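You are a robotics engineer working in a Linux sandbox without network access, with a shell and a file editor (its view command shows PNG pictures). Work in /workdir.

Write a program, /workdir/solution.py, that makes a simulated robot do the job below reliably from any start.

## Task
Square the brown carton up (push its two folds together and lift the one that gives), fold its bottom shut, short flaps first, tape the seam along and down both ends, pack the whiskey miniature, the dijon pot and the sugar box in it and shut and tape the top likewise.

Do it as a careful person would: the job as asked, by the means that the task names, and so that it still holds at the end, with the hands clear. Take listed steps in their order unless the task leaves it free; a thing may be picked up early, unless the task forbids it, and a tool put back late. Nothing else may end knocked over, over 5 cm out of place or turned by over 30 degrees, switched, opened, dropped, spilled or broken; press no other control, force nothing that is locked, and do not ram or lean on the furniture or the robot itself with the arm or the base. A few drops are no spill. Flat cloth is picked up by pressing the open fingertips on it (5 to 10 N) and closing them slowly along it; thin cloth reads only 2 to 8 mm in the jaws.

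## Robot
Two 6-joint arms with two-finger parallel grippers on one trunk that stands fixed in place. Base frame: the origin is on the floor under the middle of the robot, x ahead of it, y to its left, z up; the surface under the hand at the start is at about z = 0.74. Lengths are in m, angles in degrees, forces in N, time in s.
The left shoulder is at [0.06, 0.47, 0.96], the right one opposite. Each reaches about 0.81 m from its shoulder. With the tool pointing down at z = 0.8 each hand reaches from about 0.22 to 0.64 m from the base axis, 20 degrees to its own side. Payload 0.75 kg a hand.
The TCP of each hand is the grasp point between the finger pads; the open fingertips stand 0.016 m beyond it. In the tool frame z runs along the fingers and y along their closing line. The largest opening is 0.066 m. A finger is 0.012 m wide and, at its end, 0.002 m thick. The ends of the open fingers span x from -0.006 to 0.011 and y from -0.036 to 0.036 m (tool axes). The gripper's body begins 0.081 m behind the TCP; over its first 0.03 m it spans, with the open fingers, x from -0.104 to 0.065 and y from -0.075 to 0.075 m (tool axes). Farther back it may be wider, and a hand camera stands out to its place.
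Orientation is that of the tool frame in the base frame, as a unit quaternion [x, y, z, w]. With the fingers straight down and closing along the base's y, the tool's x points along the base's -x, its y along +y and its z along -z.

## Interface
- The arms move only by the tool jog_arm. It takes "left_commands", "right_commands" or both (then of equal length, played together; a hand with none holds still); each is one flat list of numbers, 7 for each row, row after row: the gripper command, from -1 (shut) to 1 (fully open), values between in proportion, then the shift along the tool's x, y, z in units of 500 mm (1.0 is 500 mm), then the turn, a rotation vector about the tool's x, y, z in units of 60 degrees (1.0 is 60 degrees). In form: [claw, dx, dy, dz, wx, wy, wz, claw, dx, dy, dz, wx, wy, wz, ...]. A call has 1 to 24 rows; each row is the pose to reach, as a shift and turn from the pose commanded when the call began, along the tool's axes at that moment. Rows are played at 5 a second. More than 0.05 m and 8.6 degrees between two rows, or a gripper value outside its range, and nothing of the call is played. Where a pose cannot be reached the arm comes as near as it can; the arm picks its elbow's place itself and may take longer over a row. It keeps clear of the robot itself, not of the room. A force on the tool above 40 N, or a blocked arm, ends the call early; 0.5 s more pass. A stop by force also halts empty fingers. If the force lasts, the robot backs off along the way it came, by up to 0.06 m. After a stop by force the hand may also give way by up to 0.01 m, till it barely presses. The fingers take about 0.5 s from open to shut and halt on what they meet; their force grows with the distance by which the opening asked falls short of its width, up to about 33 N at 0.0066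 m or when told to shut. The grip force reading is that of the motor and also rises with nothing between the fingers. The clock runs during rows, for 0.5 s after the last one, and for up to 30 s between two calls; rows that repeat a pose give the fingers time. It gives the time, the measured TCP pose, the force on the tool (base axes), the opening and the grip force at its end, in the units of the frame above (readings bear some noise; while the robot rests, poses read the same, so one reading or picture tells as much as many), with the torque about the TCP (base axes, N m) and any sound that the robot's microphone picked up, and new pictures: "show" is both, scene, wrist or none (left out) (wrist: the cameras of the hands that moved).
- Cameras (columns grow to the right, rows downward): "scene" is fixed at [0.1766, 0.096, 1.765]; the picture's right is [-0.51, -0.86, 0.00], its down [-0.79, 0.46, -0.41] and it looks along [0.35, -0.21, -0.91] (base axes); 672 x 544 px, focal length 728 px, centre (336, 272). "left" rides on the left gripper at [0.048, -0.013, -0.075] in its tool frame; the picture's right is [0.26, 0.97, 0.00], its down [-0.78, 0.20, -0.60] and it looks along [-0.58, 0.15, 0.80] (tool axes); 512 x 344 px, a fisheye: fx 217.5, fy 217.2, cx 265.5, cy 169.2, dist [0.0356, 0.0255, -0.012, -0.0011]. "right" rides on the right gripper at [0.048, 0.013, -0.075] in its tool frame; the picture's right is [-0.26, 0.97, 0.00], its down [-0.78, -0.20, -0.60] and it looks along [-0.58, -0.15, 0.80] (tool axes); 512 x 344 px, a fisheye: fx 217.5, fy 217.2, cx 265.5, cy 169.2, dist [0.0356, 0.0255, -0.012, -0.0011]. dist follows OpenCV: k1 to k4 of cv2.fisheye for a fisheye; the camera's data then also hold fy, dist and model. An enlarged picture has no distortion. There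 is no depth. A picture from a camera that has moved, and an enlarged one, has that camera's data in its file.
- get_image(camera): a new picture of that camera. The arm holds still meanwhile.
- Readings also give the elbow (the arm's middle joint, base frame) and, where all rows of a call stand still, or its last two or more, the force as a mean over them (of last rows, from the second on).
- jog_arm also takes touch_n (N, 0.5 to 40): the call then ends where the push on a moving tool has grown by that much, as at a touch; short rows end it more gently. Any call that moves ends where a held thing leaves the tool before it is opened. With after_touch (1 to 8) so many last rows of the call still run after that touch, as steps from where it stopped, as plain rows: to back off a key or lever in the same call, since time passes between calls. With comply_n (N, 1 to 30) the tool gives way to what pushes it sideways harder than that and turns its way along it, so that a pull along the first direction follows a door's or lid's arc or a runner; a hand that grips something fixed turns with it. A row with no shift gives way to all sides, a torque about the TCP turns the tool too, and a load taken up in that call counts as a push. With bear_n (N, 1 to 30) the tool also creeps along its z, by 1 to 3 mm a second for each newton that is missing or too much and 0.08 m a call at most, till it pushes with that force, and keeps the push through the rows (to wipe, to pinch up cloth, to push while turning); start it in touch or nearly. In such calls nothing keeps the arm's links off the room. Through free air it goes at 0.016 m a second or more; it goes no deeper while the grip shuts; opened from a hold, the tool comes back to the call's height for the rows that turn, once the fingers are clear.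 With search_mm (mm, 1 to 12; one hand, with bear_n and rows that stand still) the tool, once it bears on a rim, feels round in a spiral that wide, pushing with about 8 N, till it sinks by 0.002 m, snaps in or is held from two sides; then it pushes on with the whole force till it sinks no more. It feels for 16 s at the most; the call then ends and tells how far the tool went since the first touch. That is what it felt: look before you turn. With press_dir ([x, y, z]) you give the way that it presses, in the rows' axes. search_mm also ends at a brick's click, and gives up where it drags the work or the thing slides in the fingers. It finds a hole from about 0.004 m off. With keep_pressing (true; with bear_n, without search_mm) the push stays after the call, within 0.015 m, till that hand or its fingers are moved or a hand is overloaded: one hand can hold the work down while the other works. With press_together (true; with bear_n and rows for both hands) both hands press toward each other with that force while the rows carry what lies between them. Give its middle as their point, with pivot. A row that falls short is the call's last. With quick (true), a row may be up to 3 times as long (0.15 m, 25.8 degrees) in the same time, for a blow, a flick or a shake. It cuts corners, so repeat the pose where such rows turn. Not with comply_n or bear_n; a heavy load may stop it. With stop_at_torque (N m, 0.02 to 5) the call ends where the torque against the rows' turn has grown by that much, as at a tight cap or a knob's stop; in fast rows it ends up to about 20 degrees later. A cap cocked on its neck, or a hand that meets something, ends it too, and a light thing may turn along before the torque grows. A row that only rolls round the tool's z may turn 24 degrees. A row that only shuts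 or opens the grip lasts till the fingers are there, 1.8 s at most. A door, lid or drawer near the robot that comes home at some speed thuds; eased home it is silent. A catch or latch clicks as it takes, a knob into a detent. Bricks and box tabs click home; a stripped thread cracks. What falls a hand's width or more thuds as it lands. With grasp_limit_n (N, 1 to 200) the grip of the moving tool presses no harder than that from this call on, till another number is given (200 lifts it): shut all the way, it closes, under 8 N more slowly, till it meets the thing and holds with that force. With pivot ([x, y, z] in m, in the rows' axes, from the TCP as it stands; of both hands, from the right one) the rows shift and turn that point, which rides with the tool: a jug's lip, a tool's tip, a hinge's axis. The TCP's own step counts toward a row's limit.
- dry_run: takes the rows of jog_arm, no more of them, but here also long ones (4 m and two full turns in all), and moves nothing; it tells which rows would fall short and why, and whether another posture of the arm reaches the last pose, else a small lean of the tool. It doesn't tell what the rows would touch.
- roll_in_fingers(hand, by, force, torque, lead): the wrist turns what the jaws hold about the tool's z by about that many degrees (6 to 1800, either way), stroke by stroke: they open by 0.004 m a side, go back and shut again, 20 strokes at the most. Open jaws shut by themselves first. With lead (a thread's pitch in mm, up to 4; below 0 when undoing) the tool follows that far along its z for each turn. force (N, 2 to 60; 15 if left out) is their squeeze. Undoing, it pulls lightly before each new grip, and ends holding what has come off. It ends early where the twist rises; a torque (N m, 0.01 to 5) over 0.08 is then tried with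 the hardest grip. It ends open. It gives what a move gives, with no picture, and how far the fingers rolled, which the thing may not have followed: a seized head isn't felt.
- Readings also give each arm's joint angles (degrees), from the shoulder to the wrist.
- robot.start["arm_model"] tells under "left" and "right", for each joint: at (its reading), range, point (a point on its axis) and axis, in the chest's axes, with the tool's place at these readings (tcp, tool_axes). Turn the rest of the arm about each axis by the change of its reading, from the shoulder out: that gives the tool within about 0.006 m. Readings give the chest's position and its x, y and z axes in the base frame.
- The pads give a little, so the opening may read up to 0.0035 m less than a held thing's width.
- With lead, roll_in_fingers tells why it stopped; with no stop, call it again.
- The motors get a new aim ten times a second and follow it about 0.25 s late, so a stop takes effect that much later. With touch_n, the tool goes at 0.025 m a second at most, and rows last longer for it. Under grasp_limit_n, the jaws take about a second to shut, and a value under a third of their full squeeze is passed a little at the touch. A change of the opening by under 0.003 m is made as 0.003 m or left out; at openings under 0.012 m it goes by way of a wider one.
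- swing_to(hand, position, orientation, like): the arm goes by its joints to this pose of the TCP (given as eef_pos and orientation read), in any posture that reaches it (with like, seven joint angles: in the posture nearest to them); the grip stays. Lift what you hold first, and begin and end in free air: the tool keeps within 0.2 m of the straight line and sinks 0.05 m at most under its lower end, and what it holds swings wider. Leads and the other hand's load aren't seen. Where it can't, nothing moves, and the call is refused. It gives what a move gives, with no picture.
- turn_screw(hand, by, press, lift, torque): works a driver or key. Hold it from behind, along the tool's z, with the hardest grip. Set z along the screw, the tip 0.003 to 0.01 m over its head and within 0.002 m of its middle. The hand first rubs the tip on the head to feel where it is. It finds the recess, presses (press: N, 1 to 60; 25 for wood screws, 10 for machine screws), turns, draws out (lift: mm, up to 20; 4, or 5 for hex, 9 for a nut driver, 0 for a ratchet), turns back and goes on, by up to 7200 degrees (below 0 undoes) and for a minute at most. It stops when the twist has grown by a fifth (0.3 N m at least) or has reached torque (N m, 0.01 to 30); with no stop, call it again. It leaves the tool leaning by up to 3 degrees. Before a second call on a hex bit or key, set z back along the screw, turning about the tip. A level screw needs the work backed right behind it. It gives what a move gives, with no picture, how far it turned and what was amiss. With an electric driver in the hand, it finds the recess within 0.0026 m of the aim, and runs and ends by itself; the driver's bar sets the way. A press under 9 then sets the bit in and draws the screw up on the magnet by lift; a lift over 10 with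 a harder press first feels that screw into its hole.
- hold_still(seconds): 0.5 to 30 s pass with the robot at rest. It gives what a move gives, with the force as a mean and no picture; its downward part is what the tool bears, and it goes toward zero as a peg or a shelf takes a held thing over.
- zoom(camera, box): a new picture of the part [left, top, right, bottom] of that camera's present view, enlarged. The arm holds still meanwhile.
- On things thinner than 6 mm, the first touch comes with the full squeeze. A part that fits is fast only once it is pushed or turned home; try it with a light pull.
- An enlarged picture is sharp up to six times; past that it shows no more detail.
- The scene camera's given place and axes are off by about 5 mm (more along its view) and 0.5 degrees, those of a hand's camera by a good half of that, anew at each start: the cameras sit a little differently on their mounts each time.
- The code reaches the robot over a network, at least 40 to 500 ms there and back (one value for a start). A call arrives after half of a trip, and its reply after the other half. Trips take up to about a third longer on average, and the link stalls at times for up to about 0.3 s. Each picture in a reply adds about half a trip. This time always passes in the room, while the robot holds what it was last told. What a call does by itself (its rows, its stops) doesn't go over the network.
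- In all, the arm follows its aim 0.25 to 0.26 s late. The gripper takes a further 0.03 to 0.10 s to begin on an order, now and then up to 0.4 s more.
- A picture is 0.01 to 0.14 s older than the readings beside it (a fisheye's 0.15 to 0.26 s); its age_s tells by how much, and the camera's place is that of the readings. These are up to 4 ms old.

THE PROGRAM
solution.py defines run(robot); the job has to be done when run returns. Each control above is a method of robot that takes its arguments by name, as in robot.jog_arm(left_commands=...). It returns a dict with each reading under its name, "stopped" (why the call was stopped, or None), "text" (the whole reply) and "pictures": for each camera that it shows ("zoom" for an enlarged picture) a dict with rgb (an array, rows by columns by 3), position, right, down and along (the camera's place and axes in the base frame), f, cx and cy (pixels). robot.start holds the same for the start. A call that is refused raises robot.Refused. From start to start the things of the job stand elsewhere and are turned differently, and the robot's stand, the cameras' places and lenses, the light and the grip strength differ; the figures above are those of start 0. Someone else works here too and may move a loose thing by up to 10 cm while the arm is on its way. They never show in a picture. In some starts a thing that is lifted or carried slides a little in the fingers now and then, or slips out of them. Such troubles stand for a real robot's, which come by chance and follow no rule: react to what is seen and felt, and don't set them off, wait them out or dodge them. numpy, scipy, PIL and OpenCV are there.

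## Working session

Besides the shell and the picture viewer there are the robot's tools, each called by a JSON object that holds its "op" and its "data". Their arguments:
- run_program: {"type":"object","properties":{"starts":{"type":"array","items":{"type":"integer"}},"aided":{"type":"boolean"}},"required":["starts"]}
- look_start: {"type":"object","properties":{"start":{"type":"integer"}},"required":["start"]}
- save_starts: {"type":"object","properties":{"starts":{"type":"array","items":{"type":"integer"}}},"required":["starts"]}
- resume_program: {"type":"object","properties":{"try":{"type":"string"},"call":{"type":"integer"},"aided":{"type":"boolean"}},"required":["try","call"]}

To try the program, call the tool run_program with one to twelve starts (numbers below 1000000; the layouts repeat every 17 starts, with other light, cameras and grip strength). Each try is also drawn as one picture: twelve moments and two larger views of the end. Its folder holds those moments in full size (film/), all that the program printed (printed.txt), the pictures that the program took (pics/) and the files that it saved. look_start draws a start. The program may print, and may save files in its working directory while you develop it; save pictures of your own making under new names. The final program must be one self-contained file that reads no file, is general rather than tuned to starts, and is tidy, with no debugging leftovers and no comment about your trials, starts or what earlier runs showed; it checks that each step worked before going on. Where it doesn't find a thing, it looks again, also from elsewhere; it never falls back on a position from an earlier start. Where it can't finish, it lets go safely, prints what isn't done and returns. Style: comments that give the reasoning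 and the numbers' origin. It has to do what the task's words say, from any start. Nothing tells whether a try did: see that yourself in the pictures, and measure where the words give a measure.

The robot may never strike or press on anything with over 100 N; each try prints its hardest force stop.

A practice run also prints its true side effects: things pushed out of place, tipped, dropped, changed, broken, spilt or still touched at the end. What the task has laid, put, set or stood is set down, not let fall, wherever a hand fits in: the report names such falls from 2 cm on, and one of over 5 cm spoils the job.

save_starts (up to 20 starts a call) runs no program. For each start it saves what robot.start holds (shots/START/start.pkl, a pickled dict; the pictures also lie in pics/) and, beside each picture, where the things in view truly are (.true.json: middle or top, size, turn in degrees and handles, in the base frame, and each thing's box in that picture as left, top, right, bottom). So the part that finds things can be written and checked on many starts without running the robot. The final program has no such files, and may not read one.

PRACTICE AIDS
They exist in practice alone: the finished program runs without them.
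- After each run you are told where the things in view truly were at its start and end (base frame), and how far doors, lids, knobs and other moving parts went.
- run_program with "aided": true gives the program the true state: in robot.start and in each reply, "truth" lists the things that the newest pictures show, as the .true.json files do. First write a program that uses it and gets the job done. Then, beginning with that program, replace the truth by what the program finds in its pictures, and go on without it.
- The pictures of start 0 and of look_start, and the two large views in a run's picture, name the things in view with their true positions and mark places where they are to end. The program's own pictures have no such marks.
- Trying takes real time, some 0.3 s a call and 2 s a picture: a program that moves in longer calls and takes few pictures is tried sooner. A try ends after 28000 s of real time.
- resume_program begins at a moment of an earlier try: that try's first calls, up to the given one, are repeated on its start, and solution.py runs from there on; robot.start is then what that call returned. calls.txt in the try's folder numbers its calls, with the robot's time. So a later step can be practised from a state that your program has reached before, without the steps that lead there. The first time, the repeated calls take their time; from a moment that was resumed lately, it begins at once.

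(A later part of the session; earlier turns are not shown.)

View /workdir/runs/158_start234/film.png

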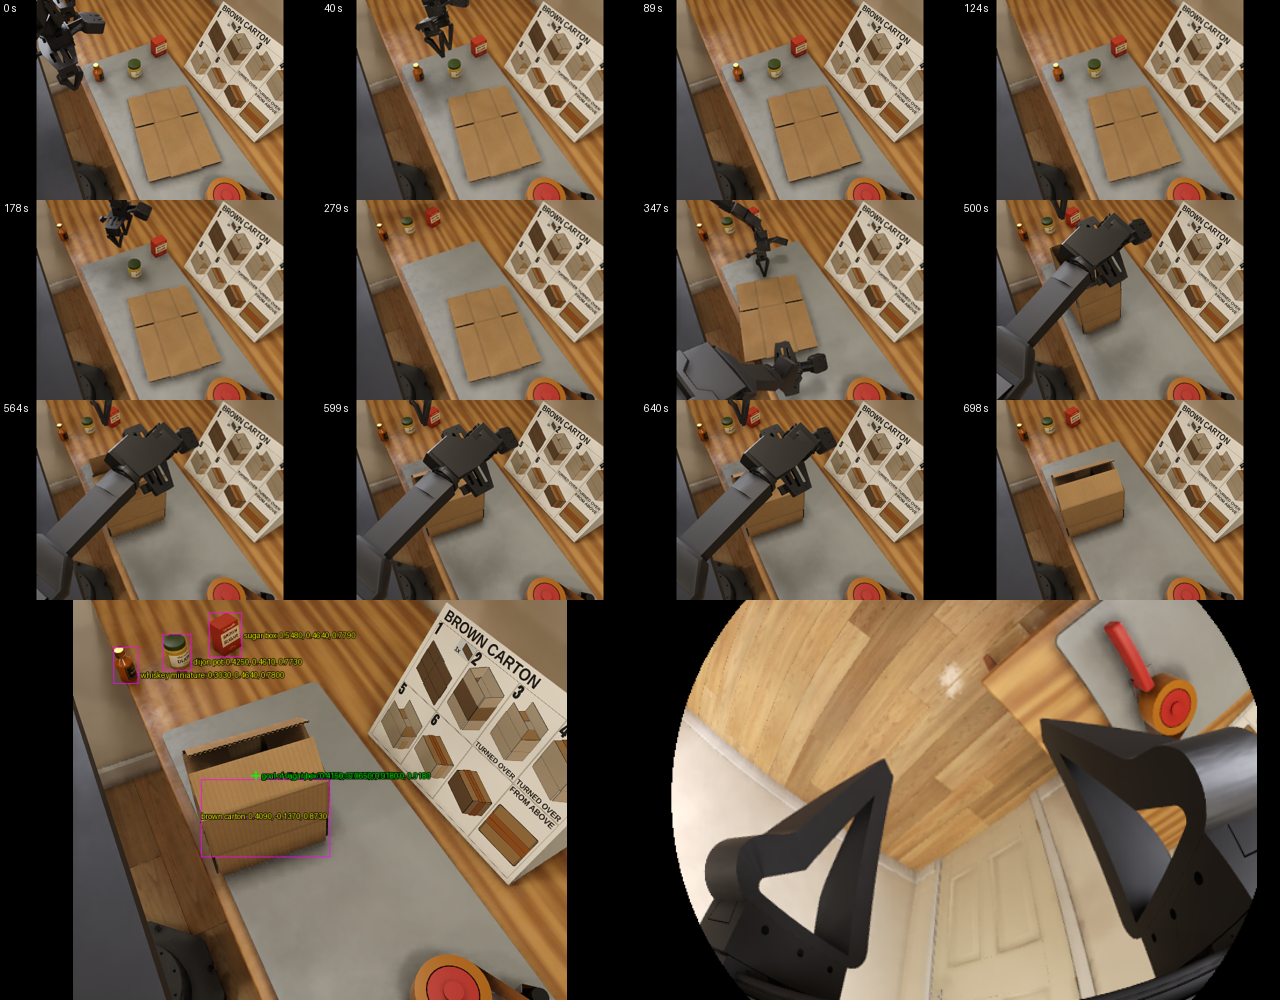

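View /workdir/v/b.png

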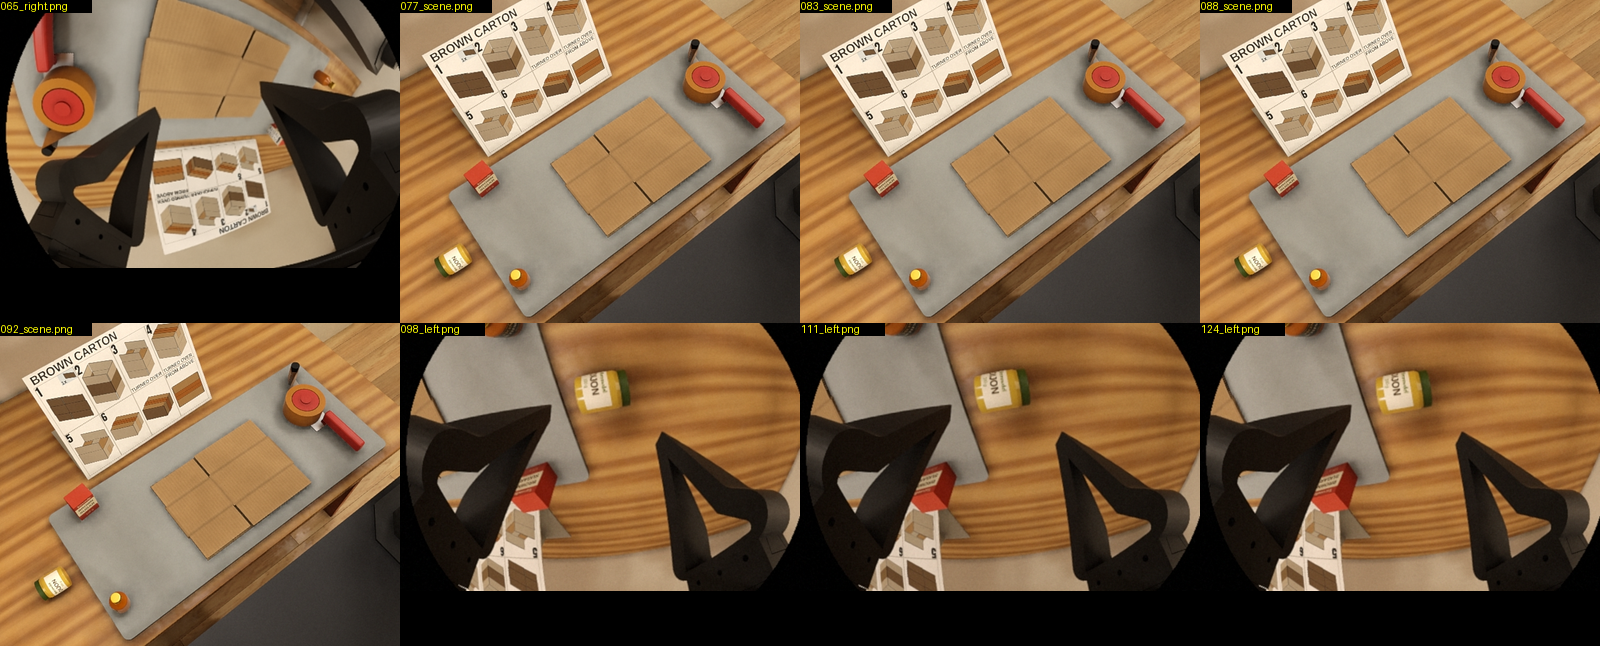

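```bash
cd /workdir; ls; wc -l src/*; cat src/h_goods.py
```

```text
__pycache__
build.sh
dev
final_a.py
final_b.py
final_c.py
last.sh
lastpics.sh
lg.sh
mont.py
pics
runs
shots
solution.py
sq.sh
src
src_bak130
start0
state
v
   175 src/a_geometry.py
   307 src/b_rig.py
   116 src/c_fit.py
   164 src/d_things.py
   134 src/e_find.py
   167 src/f_sight.py
   201 src/g_bench.py
   224 src/h_goods.py
   278 src/i_erect.py
   245 src/j_flaps.py
   337 src/k_tape.py
    69 src/z_job.py
  2417 total


# ---------------------------------------------------------------------------
# The goods: the left hand sets them aside, and later packs them
# ---------------------------------------------------------------------------

class Goods:
    # In front of the left shoulder, beyond the hands that turn the carton, and far enough apart for the fingers.
    ASIDE = [(0.31, 0.46), (0.43, 0.46), (0.55, 0.46)]
    LOW = 0.87  # a hand above this height passes over the goods
    HIGH = 0.96  # and above this one, what it carries passes over the carton
    # In the carton: x, y, and how the hand is turned and tilted there. The goods are 11 mm or more from each
    # other and the walls, and out of the far flap's swing. The tilt shortens the reach to the farthest place.
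    SLOTS = {'sugar box': (-0.002, 0.031, -90, 0), 'whiskey miniature': (-0.002, -0.035, -90, -20),
             'dijon pot': (-0.062, 0.0, 0, 0)}

    def __init__(self, bench):
        self.bench, self.rig, self.sight, self.arm = bench, bench.rig, bench.sight, bench.left
        self.at = {}     # where each was last seen or put
        self.aside = {}  # where each waits to be packed

    def spot(self, name, pic, near):
        """The good's pose in a picture, or None; patches of its colour are tried from the nearest on."""
        good, edges = GOODS[name], Edges(pic)
        patches = [pixel for pixel, _ in blobs(pic, good.colour, BOARD + 0.04, 0.00012)]
        patches.sort(key=lambda pixel: norm(on_plane(pic, pixel, BOARD + 0.04) - near))
        for pixel in patches[:3]:
            if norm(on_plane(pic, pixel, BOARD + 0.04) - near) < 0.4:
                T, quality = fit_good(pic, edges, good, pixel, self.bench.board)
                if quality > 0.5:
                    return T
        return None

    def find(self, name, height=LOW):
        """Look from right above where the good should be; failing that, all over the left of the bench."""
        places = [self.at[name][:3, 3]] if name in self.at else []
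        places += [np.array([x, y, BOARD + 0.04]) for y in (0.1, 0.35, -0.1) for x in (0.33, 0.52)]
        for place in places:
            for _ in range(3):
                away = level(place - self.arm.shoulder)
                view = self.arm.viewing(place, (height - 0.64) * Z - 0.05 * away, heading(away))
                self.rig.travel({self.arm: view}, {self.arm: OPEN}, height)
                T = self.spot(name, self.sight.picture('left'), place)
                if T is None:
                    break
                self.at[name] = T
                if norm((T[:3, 3] - place)[:2]) < 0.04:
                    return T
                place = T[:3, 3]
        raise Trouble(f'the {name} is not to be found')

    def clear(self, T, name, floor):
        """Can the open hand be at T: within reach, off the ground, the wall, the carton and the other goods?"""
        fingers = [[0, s * y, z] for s in (1, -1) for y, z in ((0.046, -0.01), (0.056, -0.035), (0.066, -0.06))]
        points = put(T, np.vstack([HULL, fingers, [[0, 0, -0.1], [0, 0, -0.15], [0, 0, -0.2]]]))
        beside = [(np.hypot(*(points - P[:3, 3])[:, :2].T) < 0.042) & (points[:, 2] < P[2, 3] + 0.06)
                  for other, P in self.at.items() if other != name]
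        if not self.bench.flat:
            # The flaps that hang outward take up 0.07 m all round.
            beside.append((np.abs(put(inv(self.bench.carton), points)) < [LONG + 0.07, SHORT + 0.07, 0.12]).all(1))
        return (points[:, 2].min() > floor + 0.003 and points[:, 1].max() < 0.6 and not np.any(beside)
                and self.arm.easy(T, 0.6, 7, 2) and self.arm.solve(self.hover(T)) is not None)

    def has_way_down(self, T, height):
        """Can the hand come down to T from that height, without meeting a joint's end or flipping its wrist?"""
        way = [self.arm.above(shift(T, 0.025 * Z), height), shift(T, 0.025 * Z), shift(T, -0.015 * Z)]
        angles = [self.arm.solve(blend(a, b, t)) for a, b in zip(way, way[1:]) for t in np.linspace(0, 1, 9)]
        dbg('way', [None if q is None else q[3:].round().astype(int).tolist() for q in angles[::2]])
        return all(q is not None for q in angles) and np.abs(np.diff(angles, axis=0)).max() < 40

    @staticmethod
    def hover(T):
        """Where the hand waits with its fingertips just over the good."""
        return shift(T, 0.055 * Z - 0.015 * T[:3, 2])

    def grasps(self, name):
        """The ways to take a good, as (pose, width, cost). The hand tilts about its closing line only."""
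        good, T = GOODS[name], self.at[name]
        R, middle = T[:3, :3], T[:3, 3]
        square, standing = good.size[0] != good.size[1], R[2, 2] > 0.8
        if square:
            # Across its narrow way the jaws have room to close on it askew, and turn it straight.
            lines = [(rot(Z, askew) @ R[:, k] * s, good.size[k], abs(askew)) for k in (0, 1) for s in (1, -1)
                     for askew in (0, 10, -10, 20, -20)[:1 + 4 * k] if abs(R[2, k]) < 0.5]
        elif standing:
            lines = [(R @ rot(Z, a) @ X, good.size[0], 0) for a in range(0, 360, 20)]
        else:
            lines = [(s * level(np.cross(R[:, 2], Z)), good.size[0], 0) for s in (1, -1)]
        up = R[:, 2] if standing else Z
        point = middle + good.grip * up if standing else middle + 0.004 * Z
        floor = middle[2] - np.abs(R[2]) @ good.size / 2
        tilts = [s * tilt for tilt in (0, 10, 20, 30, 40, 50, 55, 60, 70) for s in (1, -1)][1:]
        found = [(pose(point, aim(-up, line) @ rot(Y, tilt)), width, 1200 * width + 3 * askew)
                 for line, width, askew in lines for tilt in tilts]
        # A nearly straight arm is a last resort, and so is taking it with the very ends of the fingers.
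        found += [(G @ pose(-0.009 * Z), width, cost + 100) for G, width, cost in found if G[2, 2] > -0.7]
        return [(G, width, cost + 4000 * max(0, norm(self.arm.wrist(G)) - 0.565) + 60 * (not self.arm.easy(G, 0.6, 7)))
                for G, width, cost in found if self.clear(G, name, max(floor, TABLE))]

    def confirm(self, name):
        """A look from where the hand is: the good's pose if it is where it was taken to be, or None."""
        pic = self.sight.picture('left')
        T, quality = fit_solid(pic, Edges(pic), GOODS[name].parts, self.at[name],
                               [0.004, 0.004, 0.002, 0.5, 0.5, 0.5], tries=2)
        dbg('confirm',name[:5],round(quality,2))
        return T if quality > 0.4 else None

    def carry(self, name, G, width, Q, height, descent=0.025):
        """Take a good at G and set it down at Q, feeling its way for the last of the descent.

        False if it has moved or slipped and has to be found again.
        """
        def held():
            return width - 0.008 < arm.opening < width + 0.005

        arm, rig, T = self.arm, self.rig, self.at[name]
        rig.travel({arm: self.hover(G)}, {arm: OPEN}, height)
        # A last look from close by, since someone may have moved it.
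        now = self.confirm(name)
        if now is None:
            return False
        G = shift(G, (now - T)[:3, 3] * [1, 1, 0])
        rig.reach({arm: self.hover(G)})
        if rig.feel(arm, G, 12, 0.008) > 0.008:
            rig.go({arm: self.hover(G)})
            return False
        rig.grip({arm: SHUT})
        if not held():
            rig.grip({arm: OPEN})
            rig.go({arm: self.hover(G)})
            return False
        arm.holding = name
        try:
            # It may have slid down in the fingers, but not by 30 mm: then it is on something, and goes back.
            for place, way in ((Q, descent), (G, 0.025)):
                rig.travel({arm: shift(place, way * Z)}, height=height)
                if not held():
                    raise Slipped(name)
                if rig.feel(arm, shift(place, -0.015 * Z), 5, 0.022) < 0.045:
                    break
        except Slipped:
            self.at[name] = pose([*arm.pose[:2, 3], BOARD + 0.04])
            return False
        finally:
            if not held():
                arm.holding = None
        arm.holding = None
        rig.grip({arm: min(OPEN, arm.opening + 0.012)})
        self.at[name] = arm.pose @ inv(G) @ now
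        rig.go({arm: [shift(arm.goal, descent * Z), arm.above(arm.goal, height)]}, step=0.015)
        return place is Q

    def set_aside(self):
        """Stand the goods in a row on the left, the nearest first: the carton needs the room."""
        if not self.aside:
            self.bench.rest()
            pic = self.sight.picture('scene')
            for name in GOODS:
                T = self.spot(name, pic, put(self.bench.board, [0, 0.35, 0.04]))
                self.at[name] = self.find(name) if T is None else T
            order = sorted(GOODS, key=lambda name: norm(self.at[name][:3, 3] - self.arm.shoulder))
            self.aside = dict(zip(order, self.ASIDE))
        for name, place in self.aside.items():
            self.stand(name, place)

    def stand(self, name, place, height=LOW):
        """Bring a good to a place on the table, upright."""
        good = GOODS[name]
        for _ in range(6):
            T = self.find(name, height)
            standing = T[2, 2] > 0.8
            if standing and norm(T[:2, 3] - place) < 0.03:
                return
            targets = [(0, pose([*place, TABLE + good.size[2] / 2], rot(Z, a))) for a in range(0, 360, 20)]
            if not standing:
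                # If it cannot be stood up from where it lies, it is first laid down the right way round.
                lying = TABLE + np.abs(T[2, :3]) @ good.size / 2
                targets += [(200 + abs(a) / 2, pose([*place, lying], rot(Z, a + 90 - heading(T[:3, 2])) @ T[:3, :3]))
                            for a in range(-60, 61, 20)]
            plans = []
            for G, width, effort in self.grasps(name):
                for cost, target in targets:
                    Q = target @ inv(T) @ G
                    tilts = np.degrees(np.arccos(np.clip([-G[2, 2], -Q[2, 2]], -1, 1)))
                    plans.append((cost + tilts.max() + tilts.sum() / 4 + effort + 0.1 * apart(G, Q)[1]
                                  + 0.1 * apart(G, self.arm.pose)[1], G, width, Q))
            plan = next((plan for plan in sorted(plans, key=lambda p: p[0])
                         if self.clear(plan[3], name, TABLE) and self.has_way_down(plan[3], height)), None)
            if plan is None:
                raise Trouble(f'the hand cannot get at the {name}')
            self.carry(name, *plan[1:], height)
        raise Trouble(f'the {name} could not be stood aside')

    def is_packed(self, T):
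        x, y, z = put(inv(self.bench.carton), T[:3, 3])
        return abs(x) < LONG - 0.01 and abs(y) < SHORT - 0.01 and z < 0.01

    def pack(self):
        """Stand the goods in the carton, which is first brought near to the left hand."""
        bench = self.bench
        for name, (x, y, turn, tilt) in self.SLOTS.items():
            good = GOODS[name]
            for _ in range(5):
                bring(bench, pose(bench.place(0.02, BOARD + ON_BOTTOM)))
                bench.rest(bench.right)
                T = self.find(name, self.HIGH)
                if self.is_packed(T):
                    break
                # The hand takes it as it will hold it in the carton, a little high, for the rail to clear the flaps.
                slot = bench.carton @ pose([x, y, good.size[2] / 2 - HINGE_SHORT], rot(Z, turn) @ DOWN @ rot(Y, tilt))
                Q = shift(slot, (good.grip + 0.006) * Z)
                ways = [(cost + apart(G, Q)[1] / 4, G, width) for G, width, cost in self.grasps(name)
                        if width == min(good.size) and norm(G[2, :3] - Q[2, :3]) < 0.08]
                if T[2, 2] < 0.8 or not ways:
                    self.stand(name, self.aside[name], self.HIGH)
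                    continue
                _, G, width = min(ways, key=lambda way: way[0])
                done = (self.carry(name, shift(G, 0.006 * Z), width, Q, self.HIGH, descent=0.11)
                        and self.confirm(name) is not None)
                bench.inspect(self.arm)
                if done and self.is_packed(self.at[name]):
                    break
            else:
                raise Trouble(f'the {name} could not be packed')
```

```bash
cd /workdir; sed -n 1,260p src/k_tape.py; cat /tmp/t.py; ls runs | tail -14
```

```text
# ---------------------------------------------------------------------------
# The tape gun, in the right hand
# ---------------------------------------------------------------------------

class Gun:
    GRIP = pose([-0.2, 0.0345, -0.003], DOWN)  # the hand on the handle, next to the frame
    HANDLE_WIDTH, HANDLE_DEPTH = 0.021, 0.03
    MIDDLE = np.array([-0.14, 0.04, 0.0])
    ROLLER = 0.012  # its radius with the tape on it
    UPRIGHT = np.column_stack([-Z, X, -Y])  # roller down, tape roll away from the robot

    def __init__(self, bench):
        self.bench, self.rig, self.sight, self.arm = bench, bench.rig, bench.sight, bench.right
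        self.home = None       # where it lay at first
        self.hand = self.GRIP  # the hand's pose in the gun's frame
        # What is left of the arm's errors is the same for each strip, so one strip tells the next
        # how much higher to aim at the far end, and how much deeper at the near one.
        self.higher = self.deeper = 0.0

    def find(self):
        """Look down on the gun from close by: where it seems to be, where it lay, then all over the right side."""
        middle, board = self.MIDDLE, self.bench.board
        found = find_gun(self.sight.picture('scene'))
        places = [put(found[0], middle)] if found and found[1] > 0.4 else []
        places += [] if self.home is None else [put(self.home, middle)]
        places += [put(board, [x, y, 0.03]) for y in (-0.31, -0.45, -0.17) for x in (0, -0.12, 0.12)]
        for place in places:
            for _ in range(3):
                if place[0] > board[0, 3] + BOARD_HALF[0]:
                    break  # that is where the leaflet stands
                # Standing on its nose, the gun is 0.22 m high.
                self.rig.travel({self.arm: self.arm.viewing(place, 0.3 * Z - 0.05 * X)}, {self.arm: OPEN}, BOARD + 0.23)
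                T, quality = find_gun(self.sight.picture('right')) or (None, 0)
                dbg('fg', round(quality, 2))
                if quality < 0.5:
                    break
                if norm((put(T, middle) - place)[:2]) < 0.05:
                    return T
                place = put(T, middle)
        raise Trouble('the tape gun is not to be found')

    def rising(self, lying):
        """The hand's way from the lying gun to the upright one.

        Lifted level, the gun would swivel in the fingers; so it is raised about its nose,
        which stays on the board till the gun hangs steeply, and swung round on it.
        """
        nose, turn = lying[:2, 3], heading(lying[:3, 0])
        spot = np.array([0.4, -0.44])  # ahead of the shoulder, where the wrist can point at the carton
        stages = [(nose, turn, up) for up in (0, 5, 10, 20)]
        stages += [(nose + t * (spot - nose), turn + t * (-90 - turn), min(40, 28 + 40 * t))
                   for t in np.linspace(0, 1, 10)]
        stages += [(spot, -90, up) for up in range(45, 91, 5)]
        return [pose([*p, BOARD + GUN_HALF_WIDTH * cos(up) + self.ROLLER * sin(up) + max(0, up - 70) * 0.0015],
                     rot(Z, t) @ rot(Y, up)) @ self.GRIP for p, t, up in stages]

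    def seize(self, T, width=HANDLE_WIDTH):
        """Grip the handle with the hand at T; False if it is not there."""
        arm, rig = self.arm, self.rig
        rig.travel({arm: shift(T, 0.08 * Z)}, {arm: width + 0.029}, Goods.LOW)
        if rig.feel(arm, T, 12, 0.004) < 0.004:
            rig.grip({arm: SHUT})
            if abs(arm.opening - width) < 0.004:
                arm.holding, self.hand = 'tape gun', self.GRIP
                return True
        self.release(OPEN)
        return False

    def release(self, jaws=0.05):
        self.arm.holding = None
        self.rig.grip({self.arm: jaws})
        self.rig.by({self.arm: -0.08 * self.arm.goal[:3, 2]})

    def drag(self, lying, by, roll=0):
        """Drag a fallen gun onto the free part of the board and turn it by that angle; then roll it sideways."""
        # Where the handle stands up, it is taken nearer its end, which would else meet the hand's body.
        turn, handle = heading(lying[:3, 0]), put(lying, [-0.21 + 0.04 * min(lying[2, 0], 0), HANDLE[1], 0])
        # The hand takes it whichever way round leaves its wrist the room to turn.
        hand = pose([*handle[:2], max(handle[2] - 0.003, BOARD + FINGERTIP + 0.008)],
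                    rot(Z, turn + 180 * (abs(wrap(turn + by / 2 - 15)) > 90)) @ DOWN)
        # It is slid away from the leaflet before it is turned, and needs 0.17 m of the board all round.
        bx, rim = self.bench.board[0, 3], self.bench.board[1, 3] - BOARD_HALF[1]
        start = put(lying, self.MIDDLE)
        slide = np.array([bx, max(rim + 0.17, -0.44), start[2]]) - start
        way = [lying, shift(lying, slide[0] * X)]
        way += [shift(about(lying, start, Z, t * by), slide) for t in np.linspace(0, 1, 12)]
        end, along = way[-1], level(way[-1][:3, 0])
        way += [about(end, put(end, HUB), along, t) for t in np.linspace(0, roll, 1 + abs(int(roll)) // 8)]
        if self.seize(hand, self.HANDLE_WIDTH if abs(lying[2, 2]) > 0.7 else self.HANDLE_DEPTH):
            self.rig.go({self.arm: [self.trailing(T, inv(lying) @ hand) for T in way]}, step=0.015)
            self.release(OPEN)

    @staticmethod
    def trailing(T, hand):
        """The hand's pose with the gun's front on the board, and its handle raised till the hand is clear."""
        for up in range(3, 40):
            raised = gun_on_board(about(T, T[:3, 3], np.cross(Z, T[:3, 0]), up)) @ hand
            if put(raised, HULL[2:])[:, 2].min() > BOARD + 0.02:
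                break
        return raised

    def take(self):
        for _ in range(9):
            T = self.find()
            turn, way = heading(T[:3, 0]), self.rising(T)
            if not -100 < turn < 30:
                # It has fallen the wrong way round; the wrist can turn it back by 110 degrees at a time.
                self.drag(T, np.clip(wrap(-turn if 0 < turn < 145 else -70 - turn), -110, 110))
            elif T[2, 2] < 0.7:
                # A quarter turn at a time, with the hand leaning away from the carton. Off an edge it tips
                # by itself; off its broad hub it has to be turned all the way.
                self.drag(T, -turn, 88 if T[2, 2] < -0.7 else 65)
            elif self.seize(way[0]):
                self.home = T if self.home is None else self.home
                self.rig.go({self.arm: way}, step=0.015)
                return self.rig.by({self.arm: 0.08 * Z})
        raise Trouble('the hand does not get hold of the tape gun')

    def is_raised(self):
        return bool(self.arm.holding and (self.arm.goal @ inv(self.hand))[2, 0] < -0.6)

    def put_back(self):
        arm, rig = self.arm, self.rig
        way = [shift(T, 0.004 * Z) for T in self.rising(self.home)[::-1]]
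        rig.go({arm: [shift(way[0], (arm.goal - way[0])[2, 3] * Z), shift(way[0], 0.01 * Z)]})
        rig.go({arm: way[:-2]}, step=0.015)
        # If it has slid toward the fingertips, it lands early.
        dbg('put', arm.force.round())
        rig.go({arm: way[-2:]}, step=0.005, touch=22)
        dbg('put', arm.force.round(), round((arm.pose - way[-1])[2, 3] * 1e3))
        self.release()

    def recover(self):
        """Bring the gun back to its place after it has slipped out of the fingers."""
        for _ in range(4):
            self.arm.holding = None
            self.rig.grip({self.arm: OPEN})
            self.rig.by({self.arm: -0.05 * self.arm.goal[:3, 2], self.bench.left: 0.05 * Z})
            self.bench.rest()
            try:
                self.take()
                return self.put_back()
            except Slipped:
                continue
        raise Trouble('the tape gun keeps slipping out of the fingers')

    def leave(self):
        """See that the gun lies as it lay at first; it may have slid in the fingers before it was put back."""
        for _ in range(3):
            distance, angle = apart(*(T @ pose(self.MIDDLE) for T in (self.find(), self.home)))
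            dbg('gun off', round(distance * 1e3), round(angle))
            if distance < 0.035 and angle < 15:
                return
            self.take()
            self.put_back()
        raise Trouble('the tape gun does not come to lie in its place')

    def measure(self):
        """See how far the gun has swivelled sideways in the fingers.

        The left hand, which holds the flaps down, looks right along the seam at the tape over the roller.
        """
        T, grip = self.arm.pose @ inv(self.hand), self.hand[:3, 3]
        profile = cross_section(self.sight.picture('left'), put(T, -0.025 * X), T[:3, 0], T[:3, 2])
        # Red over blue: the tape's logarithm is 0.7 or more above that of anything behind it.
        band = np.convolve(profile[:, 0] - profile[:, 2], [-1 / 12] * 6 + [1 / 24] * 24 + [-1 / 12] * 6, 'valid')
        aside = 0.002 * (band.argmax() - (len(band) - 1) / 2)
        dbg('gun', round(band.max(), 2), round(aside * 1e3))
        if band.max() > 0.35:
            self.hand = about(self.hand, grip, Y, np.degrees(aside / (-0.025 - grip[0])))

    def at(self, top, u, w, slant, pry=0):
        """The hand's pose that has the roller u along the seam and w over the top, the handle slanting ahead.

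        The roller is pressed sideways by turning the hand on by pry, which forces the jaws apart.
        """
        T = top @ pose([u, 0, w], rot(Y, -slant) @ self.UPRIGHT) @ self.hand
        return about(T, T[:3, 3], top[:3, 1], pry)

    def move(self, top, *stages):
        """Through the air, by these (u, w, slant)."""
        self.rig.reach({self.arm: [self.at(top, *stage) for stage in stages]}, step=0.01)

    def roll(self, top, *stages):
        """On the carton, by these (u, w, slant, pry)."""
        self.rig.go({self.arm: [self.at(top, *stage) for stage in stages]}, step=0.005, turn=2.5)

    def press(self, top, u, w, slant, torque):
        """Pry the roller against an end wall till the twist has grown by torque.

        Returns the angle, and whether the roller has met the wall at all.
        """
        free = self.arm.torque
        for pry in np.sign(u) * np.arange(17, 36, 3):
            self.roll(top, (u, w, slant, pry))
            grown = abs((self.arm.torque - free) @ top[:3, 1])
            if grown > torque:
                break
        dbg('pry', pry, round((self.arm.torque - free) @ top[:3, 1], 2), self.arm.opening)
        return pry, grown > torque / 2

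    def settle(self, top):
        """With the roller bearing on the top, the hand's height tells how far the gun has slid down."""
        slid = (inv(top) @ self.arm.pose @ inv(self.hand))[2, 3] - self.ROLLER
        self.hand = shift(self.hand, -max(slid, 0) * X)
        self.higher = np.clip(slid - 0.008, 0, 0.015)  # the way up the far end allows for 8 mm
        return slid


def hold_seam(bench, top):
    """The open left hand presses both long flaps down at the near end, a fingertip on each."""
    def at(w):
        return top @ tip_at([-0.065, 0, w], rot(Y, -40) @ DOWN)

    bench.rig.travel({bench.left: at(0.058)}, {bench.left: OPEN}, top[2, 3] + 0.07)
    # The flaps push back with about 15 N, and the tilted hand gives 20 mm to that.
    bench.rig.go({bench.left: at(-0.018)}, step=0.006)


def hold_aside(bench, top):
    """Once the tape holds the flaps, the left hand makes way and steadies the carton beside the seam.

    It leans away from the gun, on the narrow sides of its fingers: their backs could catch in the crease.
    """
    def at(w):
        return top @ tip_at([0.02, 0.052, w], rot(Z, -90) @ rot(Y, -54) @ DOWN)

    rig, left = bench.rig, bench.left
    rig.by({left: 0.04 * Z}, step=0.008)
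    # On the way it is righted, since the straight way would lead through the stretched wrist.
    righted = top @ tip_at([-0.03, 0.14, 0.05], rot(Z, -45) @ rot(Y, -15) @ DOWN)
    rig.go({left: [shift(left.goal, 0.1 * Y + 0.02 * Z), righted, shift(at(0.05), 0.05 * Y), at(0.03)]})
    rig.go({left: at(-0.017)}, step=0.006)


def lay_strip(bench, gun, torque):
    """One strip: up the far end, along the seam and down the near end.

    The tape sticks where the roller presses with 4 N or more; on the end walls that takes a twist of about 1 N m.
    """
    rig, top = bench.rig, bench.top
    end = LONG + CARD / 2 + gun.ROLLER  # where the roller touches an end wall
    bench.rest(bench.left)
    over = gun.at(top, end + 0.02, 0.04, 12)
    rig.reach({gun.arm: [shift(gun.arm.goal, max(0, (over - gun.arm.goal)[2, 3]) * Z), shift(over, -0.12 * Y), over]})
    hold_seam(bench, top)
    gun.measure()

    gun.move(top, (end + 0.02, 0.03, 10), (end + 0.02, -0.056, 10))
    pry, _ = gun.press(top, end - 0.008, -0.054, 8, torque)
    gun.roll(top, (end - 0.008, gun.higher - 0.004, 8, pry), (end + 0.004, gun.higher, 6))

    # The flaps' ends make a notch that would catch the roller. So it hops over, lands and rolls back to the edge.
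    # At a slant of 3 degrees, the push along the handle and the tape's drag balance about the grip.
    gun.move(top, (end + 0.004, 0.04, 3), (0.07, 0.04, 3))
    gun.measure()
    gun.roll(top, (0.07, 0.03, 3), (0.07, 0.0, 3))
    if gun.settle(top) > -0.006:
import pickle,sys
exec(open('/workdir/solution.py').read())
class R: start=pickle.load(open('/workdir/shots/300/start.pkl','rb'))
J=Job(R); g=J.goods; b=J.bench
import itertools
for dx,dy,turn in ((0,0,-2),(0.004,0.003,2),(-0.004,-0.003,-6),(0,0,178),(0,0,88),(0,0,-92)):
    g.at={'whiskey miniature':pose([0.31,0.46,0.78]),'sugar box':pose([0.598,0.102,0.791],rot(Z,97))}
    name='dijon pot'; good=GOODS[name]
    T=g.at[name]=pose([0.476+dx,0.256+dy,0.766],rot(Z,turn)@rot(Y,90))
    for place in g.ASIDE[1:2]:
        targets = [(0, pose([*place, TABLE + good.size[2] / 2], rot(Z, a))) for a in range(0, 360, 20)]
        lying = TABLE + np.abs(T[2, :3]) @ good.size / 2
        targets += [(200 + abs(a) / 2, pose([*place, lying], rot(Z, a + 90 - heading(T[:3, 2])) @ T[:3, :3])) for a in range(-60, 61, 20)]
        G_=g.grasps(name); ok=[(c,t@inv(T)@G) for G,w,e in G_ for c,t in targets if g.clear(t@inv(T)@G,name,TABLE)]
        print(turn,place,len(G_),len(ok),sum(c==0 for c,Q in ok),sum(g.has_way_down(Q,g.LOW) for c,Q in ok))
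156_start227
157_start306
158_start229
158_start230
158_start231
158_start232
158_start233
158_start234
158_start235
158_start236
158_start237
158_start238
158_start239
158_start244
```

```bash
cd /workdir; cat runs/158_start230/printed.txt | head -30; cat runs/158_start230/calls.txt | cut -c1-200 | head -40; ls runs/158_start230 runs/158_start230/pics; cat src/g_bench.py src/z_job.py
```

```text
Trouble with setting the goods aside: the hand cannot get at the dijon pot.
Trouble with setting the goods aside: the hand cannot get at the dijon pot.
Trouble with setting the goods aside: the hand cannot get at the dijon pot.
Not done: setting the goods aside; squaring the carton up; standing it bottom up; folding the bottom's short flaps; turning it lengthwise; folding the bottom's long flaps; taping the bottom; turning the carton over; opening its top; packing the goods; shutting the top; taping the top; leaving the tape gun in its place; taking the hands clear.
1 0.8 s jog_arm
2 5.5 s jog_arm
3 6.3 s jog_arm
4 6.5 s get_image
5 8.9 s jog_arm
6 14.4 s jog_arm
7 15.3 s jog_arm
8 16.2 s jog_arm
9 16.4 s get_image
10 17.4 s jog_arm
11 20.7 s jog_arm
12 21.5 s jog_arm
13 21.7 s get_image
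14 22.7 s jog_arm
15 26.1 s jog_arm
16 29.1 s jog_arm
17 30.0 s jog_arm
18 30.9 s jog_arm
19 31.8 s jog_arm
20 32.8 s jog_arm
21 32.9 s get_image
22 33.9 s jog_arm
23 38.1 s jog_arm
24 39.0 s jog_arm
25 39.8 s jog_arm
26 40.8 s jog_arm
27 41.7 s jog_arm
28 41.9 s get_image
29 42.8 s jog_arm
30 48.3 s jog_arm
31 49.2 s jog_arm
32 50.1 s jog_arm
33 51.0 s jog_arm
34 54.5 s jog_arm
35 55.4 s jog_arm
36 56.3 s jog_arm
37 56.5 s get_image
38 57.4 s jog_arm
39 60.7 s jog_arm
40 61.5 s jog_arm
runs/158_start230:
calls.txt
film
film.png
pics
printed.txt
solution.py

runs/158_start230/pics:
000_left.json
000_left.png
000_right.json
000_right.png
000_scene.json
000_scene.png
005_scene.json
005_scene.png
011_left.json
011_left.png
016_left.json
016_left.png
026_left.json
026_left.png
034_left.json
034_left.png
045_right.json
045_right.png
051_right.json
051_right.png
057_right.json
057_right.png
065_right.json
065_right.png
077_scene.json
077_scene.png
083_scene.json
083_scene.png
088_scene.json
088_scene.png
092_scene.json
092_scene.png
098_left.json
098_left.png
111_left.json
111_left.png
124_left.json
124_left.png


# ---------------------------------------------------------------------------
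# The bench: what lies where, and looking after it
# ---------------------------------------------------------------------------

class Bench:
    """The robot with its picture of the board and the carton."""

    # Out of the scene camera's way. The left hand stays in front of its shoulder: a wall is beyond.
    REST = {'left': pose([0.28, 0.45, 1.1], DOWN), 'right': pose([0.25, -0.72, 1.1], rot(Z, -30) @ DOWN)}
    FLAT = (HINGE_LONG + FLAP, FOLD)  # half the size of the flat carton

    def __init__(self, robot):
        self.rig = Rig(robot)
        self.left, self.right = self.arms = self.rig.arms
        self.sight = Sight(self.rig)
        self.board = None
        self.flat = True
        self.skew = 0.0
        self.upper, self.lower = dict.fromkeys(SIDE_OF, 0.0), 0.0  # the flaps' angles
        self.turning = None  # during a turn: the pose, skew and flaps that it should end with

    @property
    def carton(self):
        """The carton's pose; the small tilt that it has, or seems to have, is left out."""
        T = self.sight.carton
        return pose(T[:3, 3], rot(Z, heading(T[:3, 0])) @ (np.eye(3) if T[2, 2] > 0.7 else rot(X, 90)))

    @property
    def top(self):
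        """The pose of the middle of the upper seam."""
        return shift(self.carton, (HINGE_LONG + CARD / 2) * Z)

    def plates(self, shape=None):
        if self.flat:
            return flat_panels()
        skew, *upper = [self.skew, *self.upper.values()] if shape is None else shape
        return panels(skew, upper, [self.lower] * 4)

    def place(self, y, z):
        """The place to work at: in easy reach, on the board, and with room for the gun before the leaflet."""
        bx, by = self.board[:2, 3]
        return np.array([np.clip(0.41, bx - 0.075, bx + 0.02), min(y, by + BOARD_HALF[1] - 0.095), z])

    def station(self, height):
        """The carton's pose for taping, worked out from the arms' geometry.

        Far out it is turned right, so that the right arm is not stretched at the far end;
        close in it is turned left, so that its forearm does not run out of roll at the near end.
        """
        x = self.place(0, 0)[0]
        y, turn = (np.interp(x, [0.367, 0.427], ends) for ends in ([-0.045, -0.07], [5, -4]))
        return pose(self.place(y, BOARD + height), rot(Z, turn))

    def is_at(self, T):
        distance, angle = apart(self.carton, T)
        return distance < 0.018 and angle < 5

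    def rest(self, *arms):
        self.rig.travel({arm: self.REST[arm.name] for arm in arms or self.arms})

    def overviews(self):
        """Pictures of the whole bench: the scene camera's, then the hands' from on high."""
        self.rest()
        yield self.sight.picture('scene')
        for arm, y in ((self.right, -0.25), (self.left, -0.1), (self.right, -0.1)):
            self.rig.travel({arm: arm.viewing(np.array([0.42, y, BOARD]), 0.42 * Z + 0.08 * arm.out)})
            yield self.sight.picture(arm.name)
            self.rest(arm)

    def find_flat(self):
        """Find the flat carton afresh."""
        for pic in self.overviews():
            flat, on_edge = find_rectangle(pic, BOARD + 0.008, self.FLAT, 'brown', 'grey', range(-45, 46, 3))
            # A hand's camera looks some degrees astray as long as the arm's errors are not known.
            by = 0.015 if pic['camera'] == 'scene' else 0.04
            self.sight.expect(shift(flat, -0.008 * Z), [by, by, 0.0007], [0.2, 0.2, 2.5])
            dbg('flat', pic['camera'], flat[:2, 3], round(on_edge, 2))
            if on_edge > 0.35 and self.sight.learn(pic, self.plates):
                return
        raise Trouble('the flat carton is not to be seen')

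    def find_board(self):
        """Find the board under the flat carton; the hands look too if much of its rim is hidden."""
        corners = put(self.carton, np.multiply([[1, 1, 0], [1, -1, 0], [-1, -1, 0], [-1, 1, 0]], [*self.FLAT, 0]))
        best = 0.25
        for pic in self.overviews():
            board, on_rim = find_rectangle(pic, BOARD, BOARD_HALF, 'grey', 'brown', range(-6, 7, 2), corners)
            dbg('board', pic['camera'], board[:2, 3], round(heading(board[:3, 0])), round(on_rim, 2))
            if on_rim > best and past_rim(board, self.carton[:3, 3]) < 0:
                self.board, best = board, on_rim
            if best > 0.4:
                break
        if self.board is None:
            raise Trouble('the packing board is not to be seen')

    def calibrate(self):
        """Each hand looks at the flat carton in four postures; that tells the errors of its readings."""
        for _ in range(3):
            self.find_flat()
            before, pics = self.sight.carton, []
            for arm in self.arms:
                for side, back, up, spin in ((0.1, 0.05, 0.3, 0), (0.16, -0.03, 0.28, 60),
                                             (0.06, 0.12, 0.27, -45), (0.22, 0.1, 0.3, 20)):
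                    view = arm.viewing(before[:3, 3], side * arm.out - back * X + up * Z, -spin * arm.out[1])
                    self.rig.travel({arm: view}, {arm: OPEN}, height=0.9)
                    pics.append(self.sight.picture(arm.name))
                self.rest(arm)
            # A carton that was moved meanwhile would be taken for an error of the arm.
            self.find_flat()
            if apart(before, self.sight.carton)[0] > 0.012:
                continue
            for pic in pics[::2]:
                self.sight.learn_mount(pic)
            taken = [pic['camera'] for pic in pics if self.sight.learn(pic, self.plates)]
            if min(taken.count(arm.name) for arm in self.arms) >= 2:
                self.find_flat()
                return self.find_board()
        raise Trouble("the hands' cameras do not agree on where the carton is")

    @staticmethod
    def lying(skew):
        """The pose of the carton that lies on a long wall, in the frame that it had when flat."""
        return pose([0, 0.07 - SHORT * sin(skew), CARD / 2 + SHORT * cos(skew)], rot(Z, -90) @ rot(X, 90))

    def recognise(self, guesses):
        """Which of the guesses (panels, pose) at the carton fits best, and at what pose."""
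        found = []
        for pic in self.overviews():
            found += [(*self.sight.search(pic, *guess), k) for k, guess in enumerate(guesses)]
            match, T, k = max(found, key=lambda f: f[0])
            dbg('match', pic['camera'], np.round([f[0] for f in found[-len(guesses):]], 2), k)
            if match > 0.7:  # a wrong guess gets up to 0.6, as does a right one that an arm hides
                break
        return k, T

    def find_lying(self, F):
        """See how far the carton has come open from lying flat at F: square, part of the way, or not at all."""
        self.flat, skews = False, range(3, 90, 7)
        k, T = self.recognise([(self.plates([skew, 0, 0, 0, 0]), F @ self.lying(skew)) for skew in skews])
        self.skew = skews[k]
        self.flat = self.skew > 80
        self.expect(T)

    def expect(self, T, by=0.008, turn=3.0):
        """The carton has been put at about T."""
        self.sight.expect(T, [by, by, 0.0007 if self.flat else 0.002], [0.2, 0.2, turn] if self.flat else [1, 1, turn])

    def assume(self, T, skew, upper, lower):
        self.skew, self.upper, self.lower = skew, upper, lower
        self.expect(T)

    def look_again(self):
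        """After trouble the carton may have been pushed aside, and a turn may or may not have come off."""
        if self.flat:
            return
        if self.turning:
            states = [(self.carton, self.skew, self.upper, self.lower), self.turning]
            k, T = self.recognise([(panels(skew, list(upper.values()), [lower] * 4), T)
                                   for T, skew, upper, lower in states])
            self.assume(T, *states[k][1:])
        self.inspect()

    def glance(self, cameras, swing=8):
        """Take in pictures from where the cameras are; returns those that show the carton as expected."""
        shape, spread = ([], []) if self.flat else ([self.skew, *self.upper.values()], [3] + [swing] * 4)
        pics = [self.sight.picture(camera) for camera in cameras]
        return [pic for pic in pics if self.sight.learn(pic, self.plates, shape, spread)]

    def inspect(self, *arms):
        """Look at the carton from both sides, and measure its place, its skew and its flaps."""
        arms = arms or self.arms
        for attempt in range(3):
            middle = self.carton[:3, 3] + 0.03 * Z
            self.rig.travel({arm: arm.viewing(middle, 0.16 * arm.out + (0.06 * attempt - 0.05) * X + 0.25 * Z)
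                             for arm in arms}, dict.fromkeys(arms, OPEN))
            self.expect(self.sight.carton, 0.008 * (1 + attempt))
            pics = self.glance([arm.name for arm in arms] + ['scene'], swing=12)
            if sum(pic['camera'] != 'scene' for pic in pics) >= (len(arms) if attempt == 0 else 1):
                return self.measure(pics)
            pic = self.sight.picture(arms[0].name)
            if attempt == 0:
                self.rest(*arms)
                pic = self.sight.picture('scene')
            self.expect(self.sight.search(pic, self.plates(), self.carton)[1])
        raise Trouble('the carton is not to be seen as it should be')

    def measure(self, pics):
        """Try each flap through its whole swing, and the skew, against the pictures."""
        views = [(pic, Edges(pic, colours(pic)['brown'])) for pic in map(self.sight.corrected, pics)]
        if not self.flat:
            shape = [self.skew, *self.upper.values()]
            for i, values in enumerate([self.skew + np.arange(-12, 13)] + [np.arange(-120, 131, 3)] * 4):
                if i in (1, 2) and min(shape[3:]) > 35:
                    continue  # the short flaps are under the long ones
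                # Where the pictures tell little, what was expected decides.
                shape[i] = max(values, key=lambda v: self.sight.agreement(
                    views, self.sight.carton, self.plates(shape[:i] + [v] + shape[i + 1:])) - 0.05 * abs(v - shape[i]))
            self.skew, self.upper = shape[0], dict(zip(SIDE_OF, shape[1:]))
        return [pic for pic, _ in views]


class Job:
    def __init__(self, robot):
        self.bench = Bench(robot)
        self.goods = Goods(self.bench)
        self.gun = Gun(self.bench)

    def steps(self):
        bench = self.bench
        return [('finding the carton', bench.calibrate),
                ('setting the goods aside', self.goods.set_aside),
                ('squaring the carton up', lambda: square_up(bench)),
                ('standing it bottom up', lambda: stand_on_flaps(bench)),
                ("folding the bottom's short flaps", lambda: fold_bottom_ends(bench)),
                ('turning it lengthwise', lambda: turn_lengthwise(bench)),
                ("folding the bottom's long flaps", lambda: fold_sides(bench)),
                ('taping the bottom', lambda: tape_seam(bench, self.gun)),
                ('turning the carton over', lambda: turn_over(bench)),
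                ('opening its top', lambda: open_top(bench)),
                ('packing the goods', self.goods.pack),
                ('shutting the top', lambda: fold_top(bench)),
                ('taping the top', lambda: tape_seam(bench, self.gun)),
                ('leaving the tape gun in its place', self.gun.leave),
                ('taking the hands clear', bench.rest)]

    def attempt(self, name, step):
        """Do a step; after trouble, let go, look at the carton afresh and take the step up again."""
        for again in range(3):
            try:
                if again:
                    self.bench.look_again()
                step()
                return True
            except (Trouble, self.bench.rig.robot.Refused) as why:
                print(f'Trouble with {name}: {why}.')
                dbg('TROUBLE', why, traceback.format_exc()[-500:])
                self.let_go()
        return False

    def let_go(self):
        """Set down what the hands hold and take them clear, as far as that can be done."""
        bench, rig = self.bench, self.bench.rig

        def set_down():
            for arm in bench.arms:
                if arm.holding:
                    arm.holding = None
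                    rig.feel(arm, shift(arm.goal, (TABLE + 0.02 - arm.goal[2, 3]) * Z), 5, 0.0)

        def back_off():
            rig.grip({arm: min(OPEN, arm.opening + 0.012) for arm in bench.arms})
            rig.by({arm: -0.06 * arm.goal[:3, 2] for arm in bench.arms}, step=0.01)

        for tidy in [self.gun.put_back] * self.gun.is_raised() + [set_down, back_off, bench.rest]:
            try:
                tidy()
            except (Trouble, rig.robot.Refused) as why:
                print(f'While letting go: {why}')


def run(robot):
    job = Job(robot)
    steps = job.steps()
    for i, (name, step) in enumerate(steps):
        if not job.attempt(name, step):
            print('Not done: ' + '; '.join(name for name, _ in steps[i:]) + '.')
            return
    print('The carton is packed and taped at both ends.')
```

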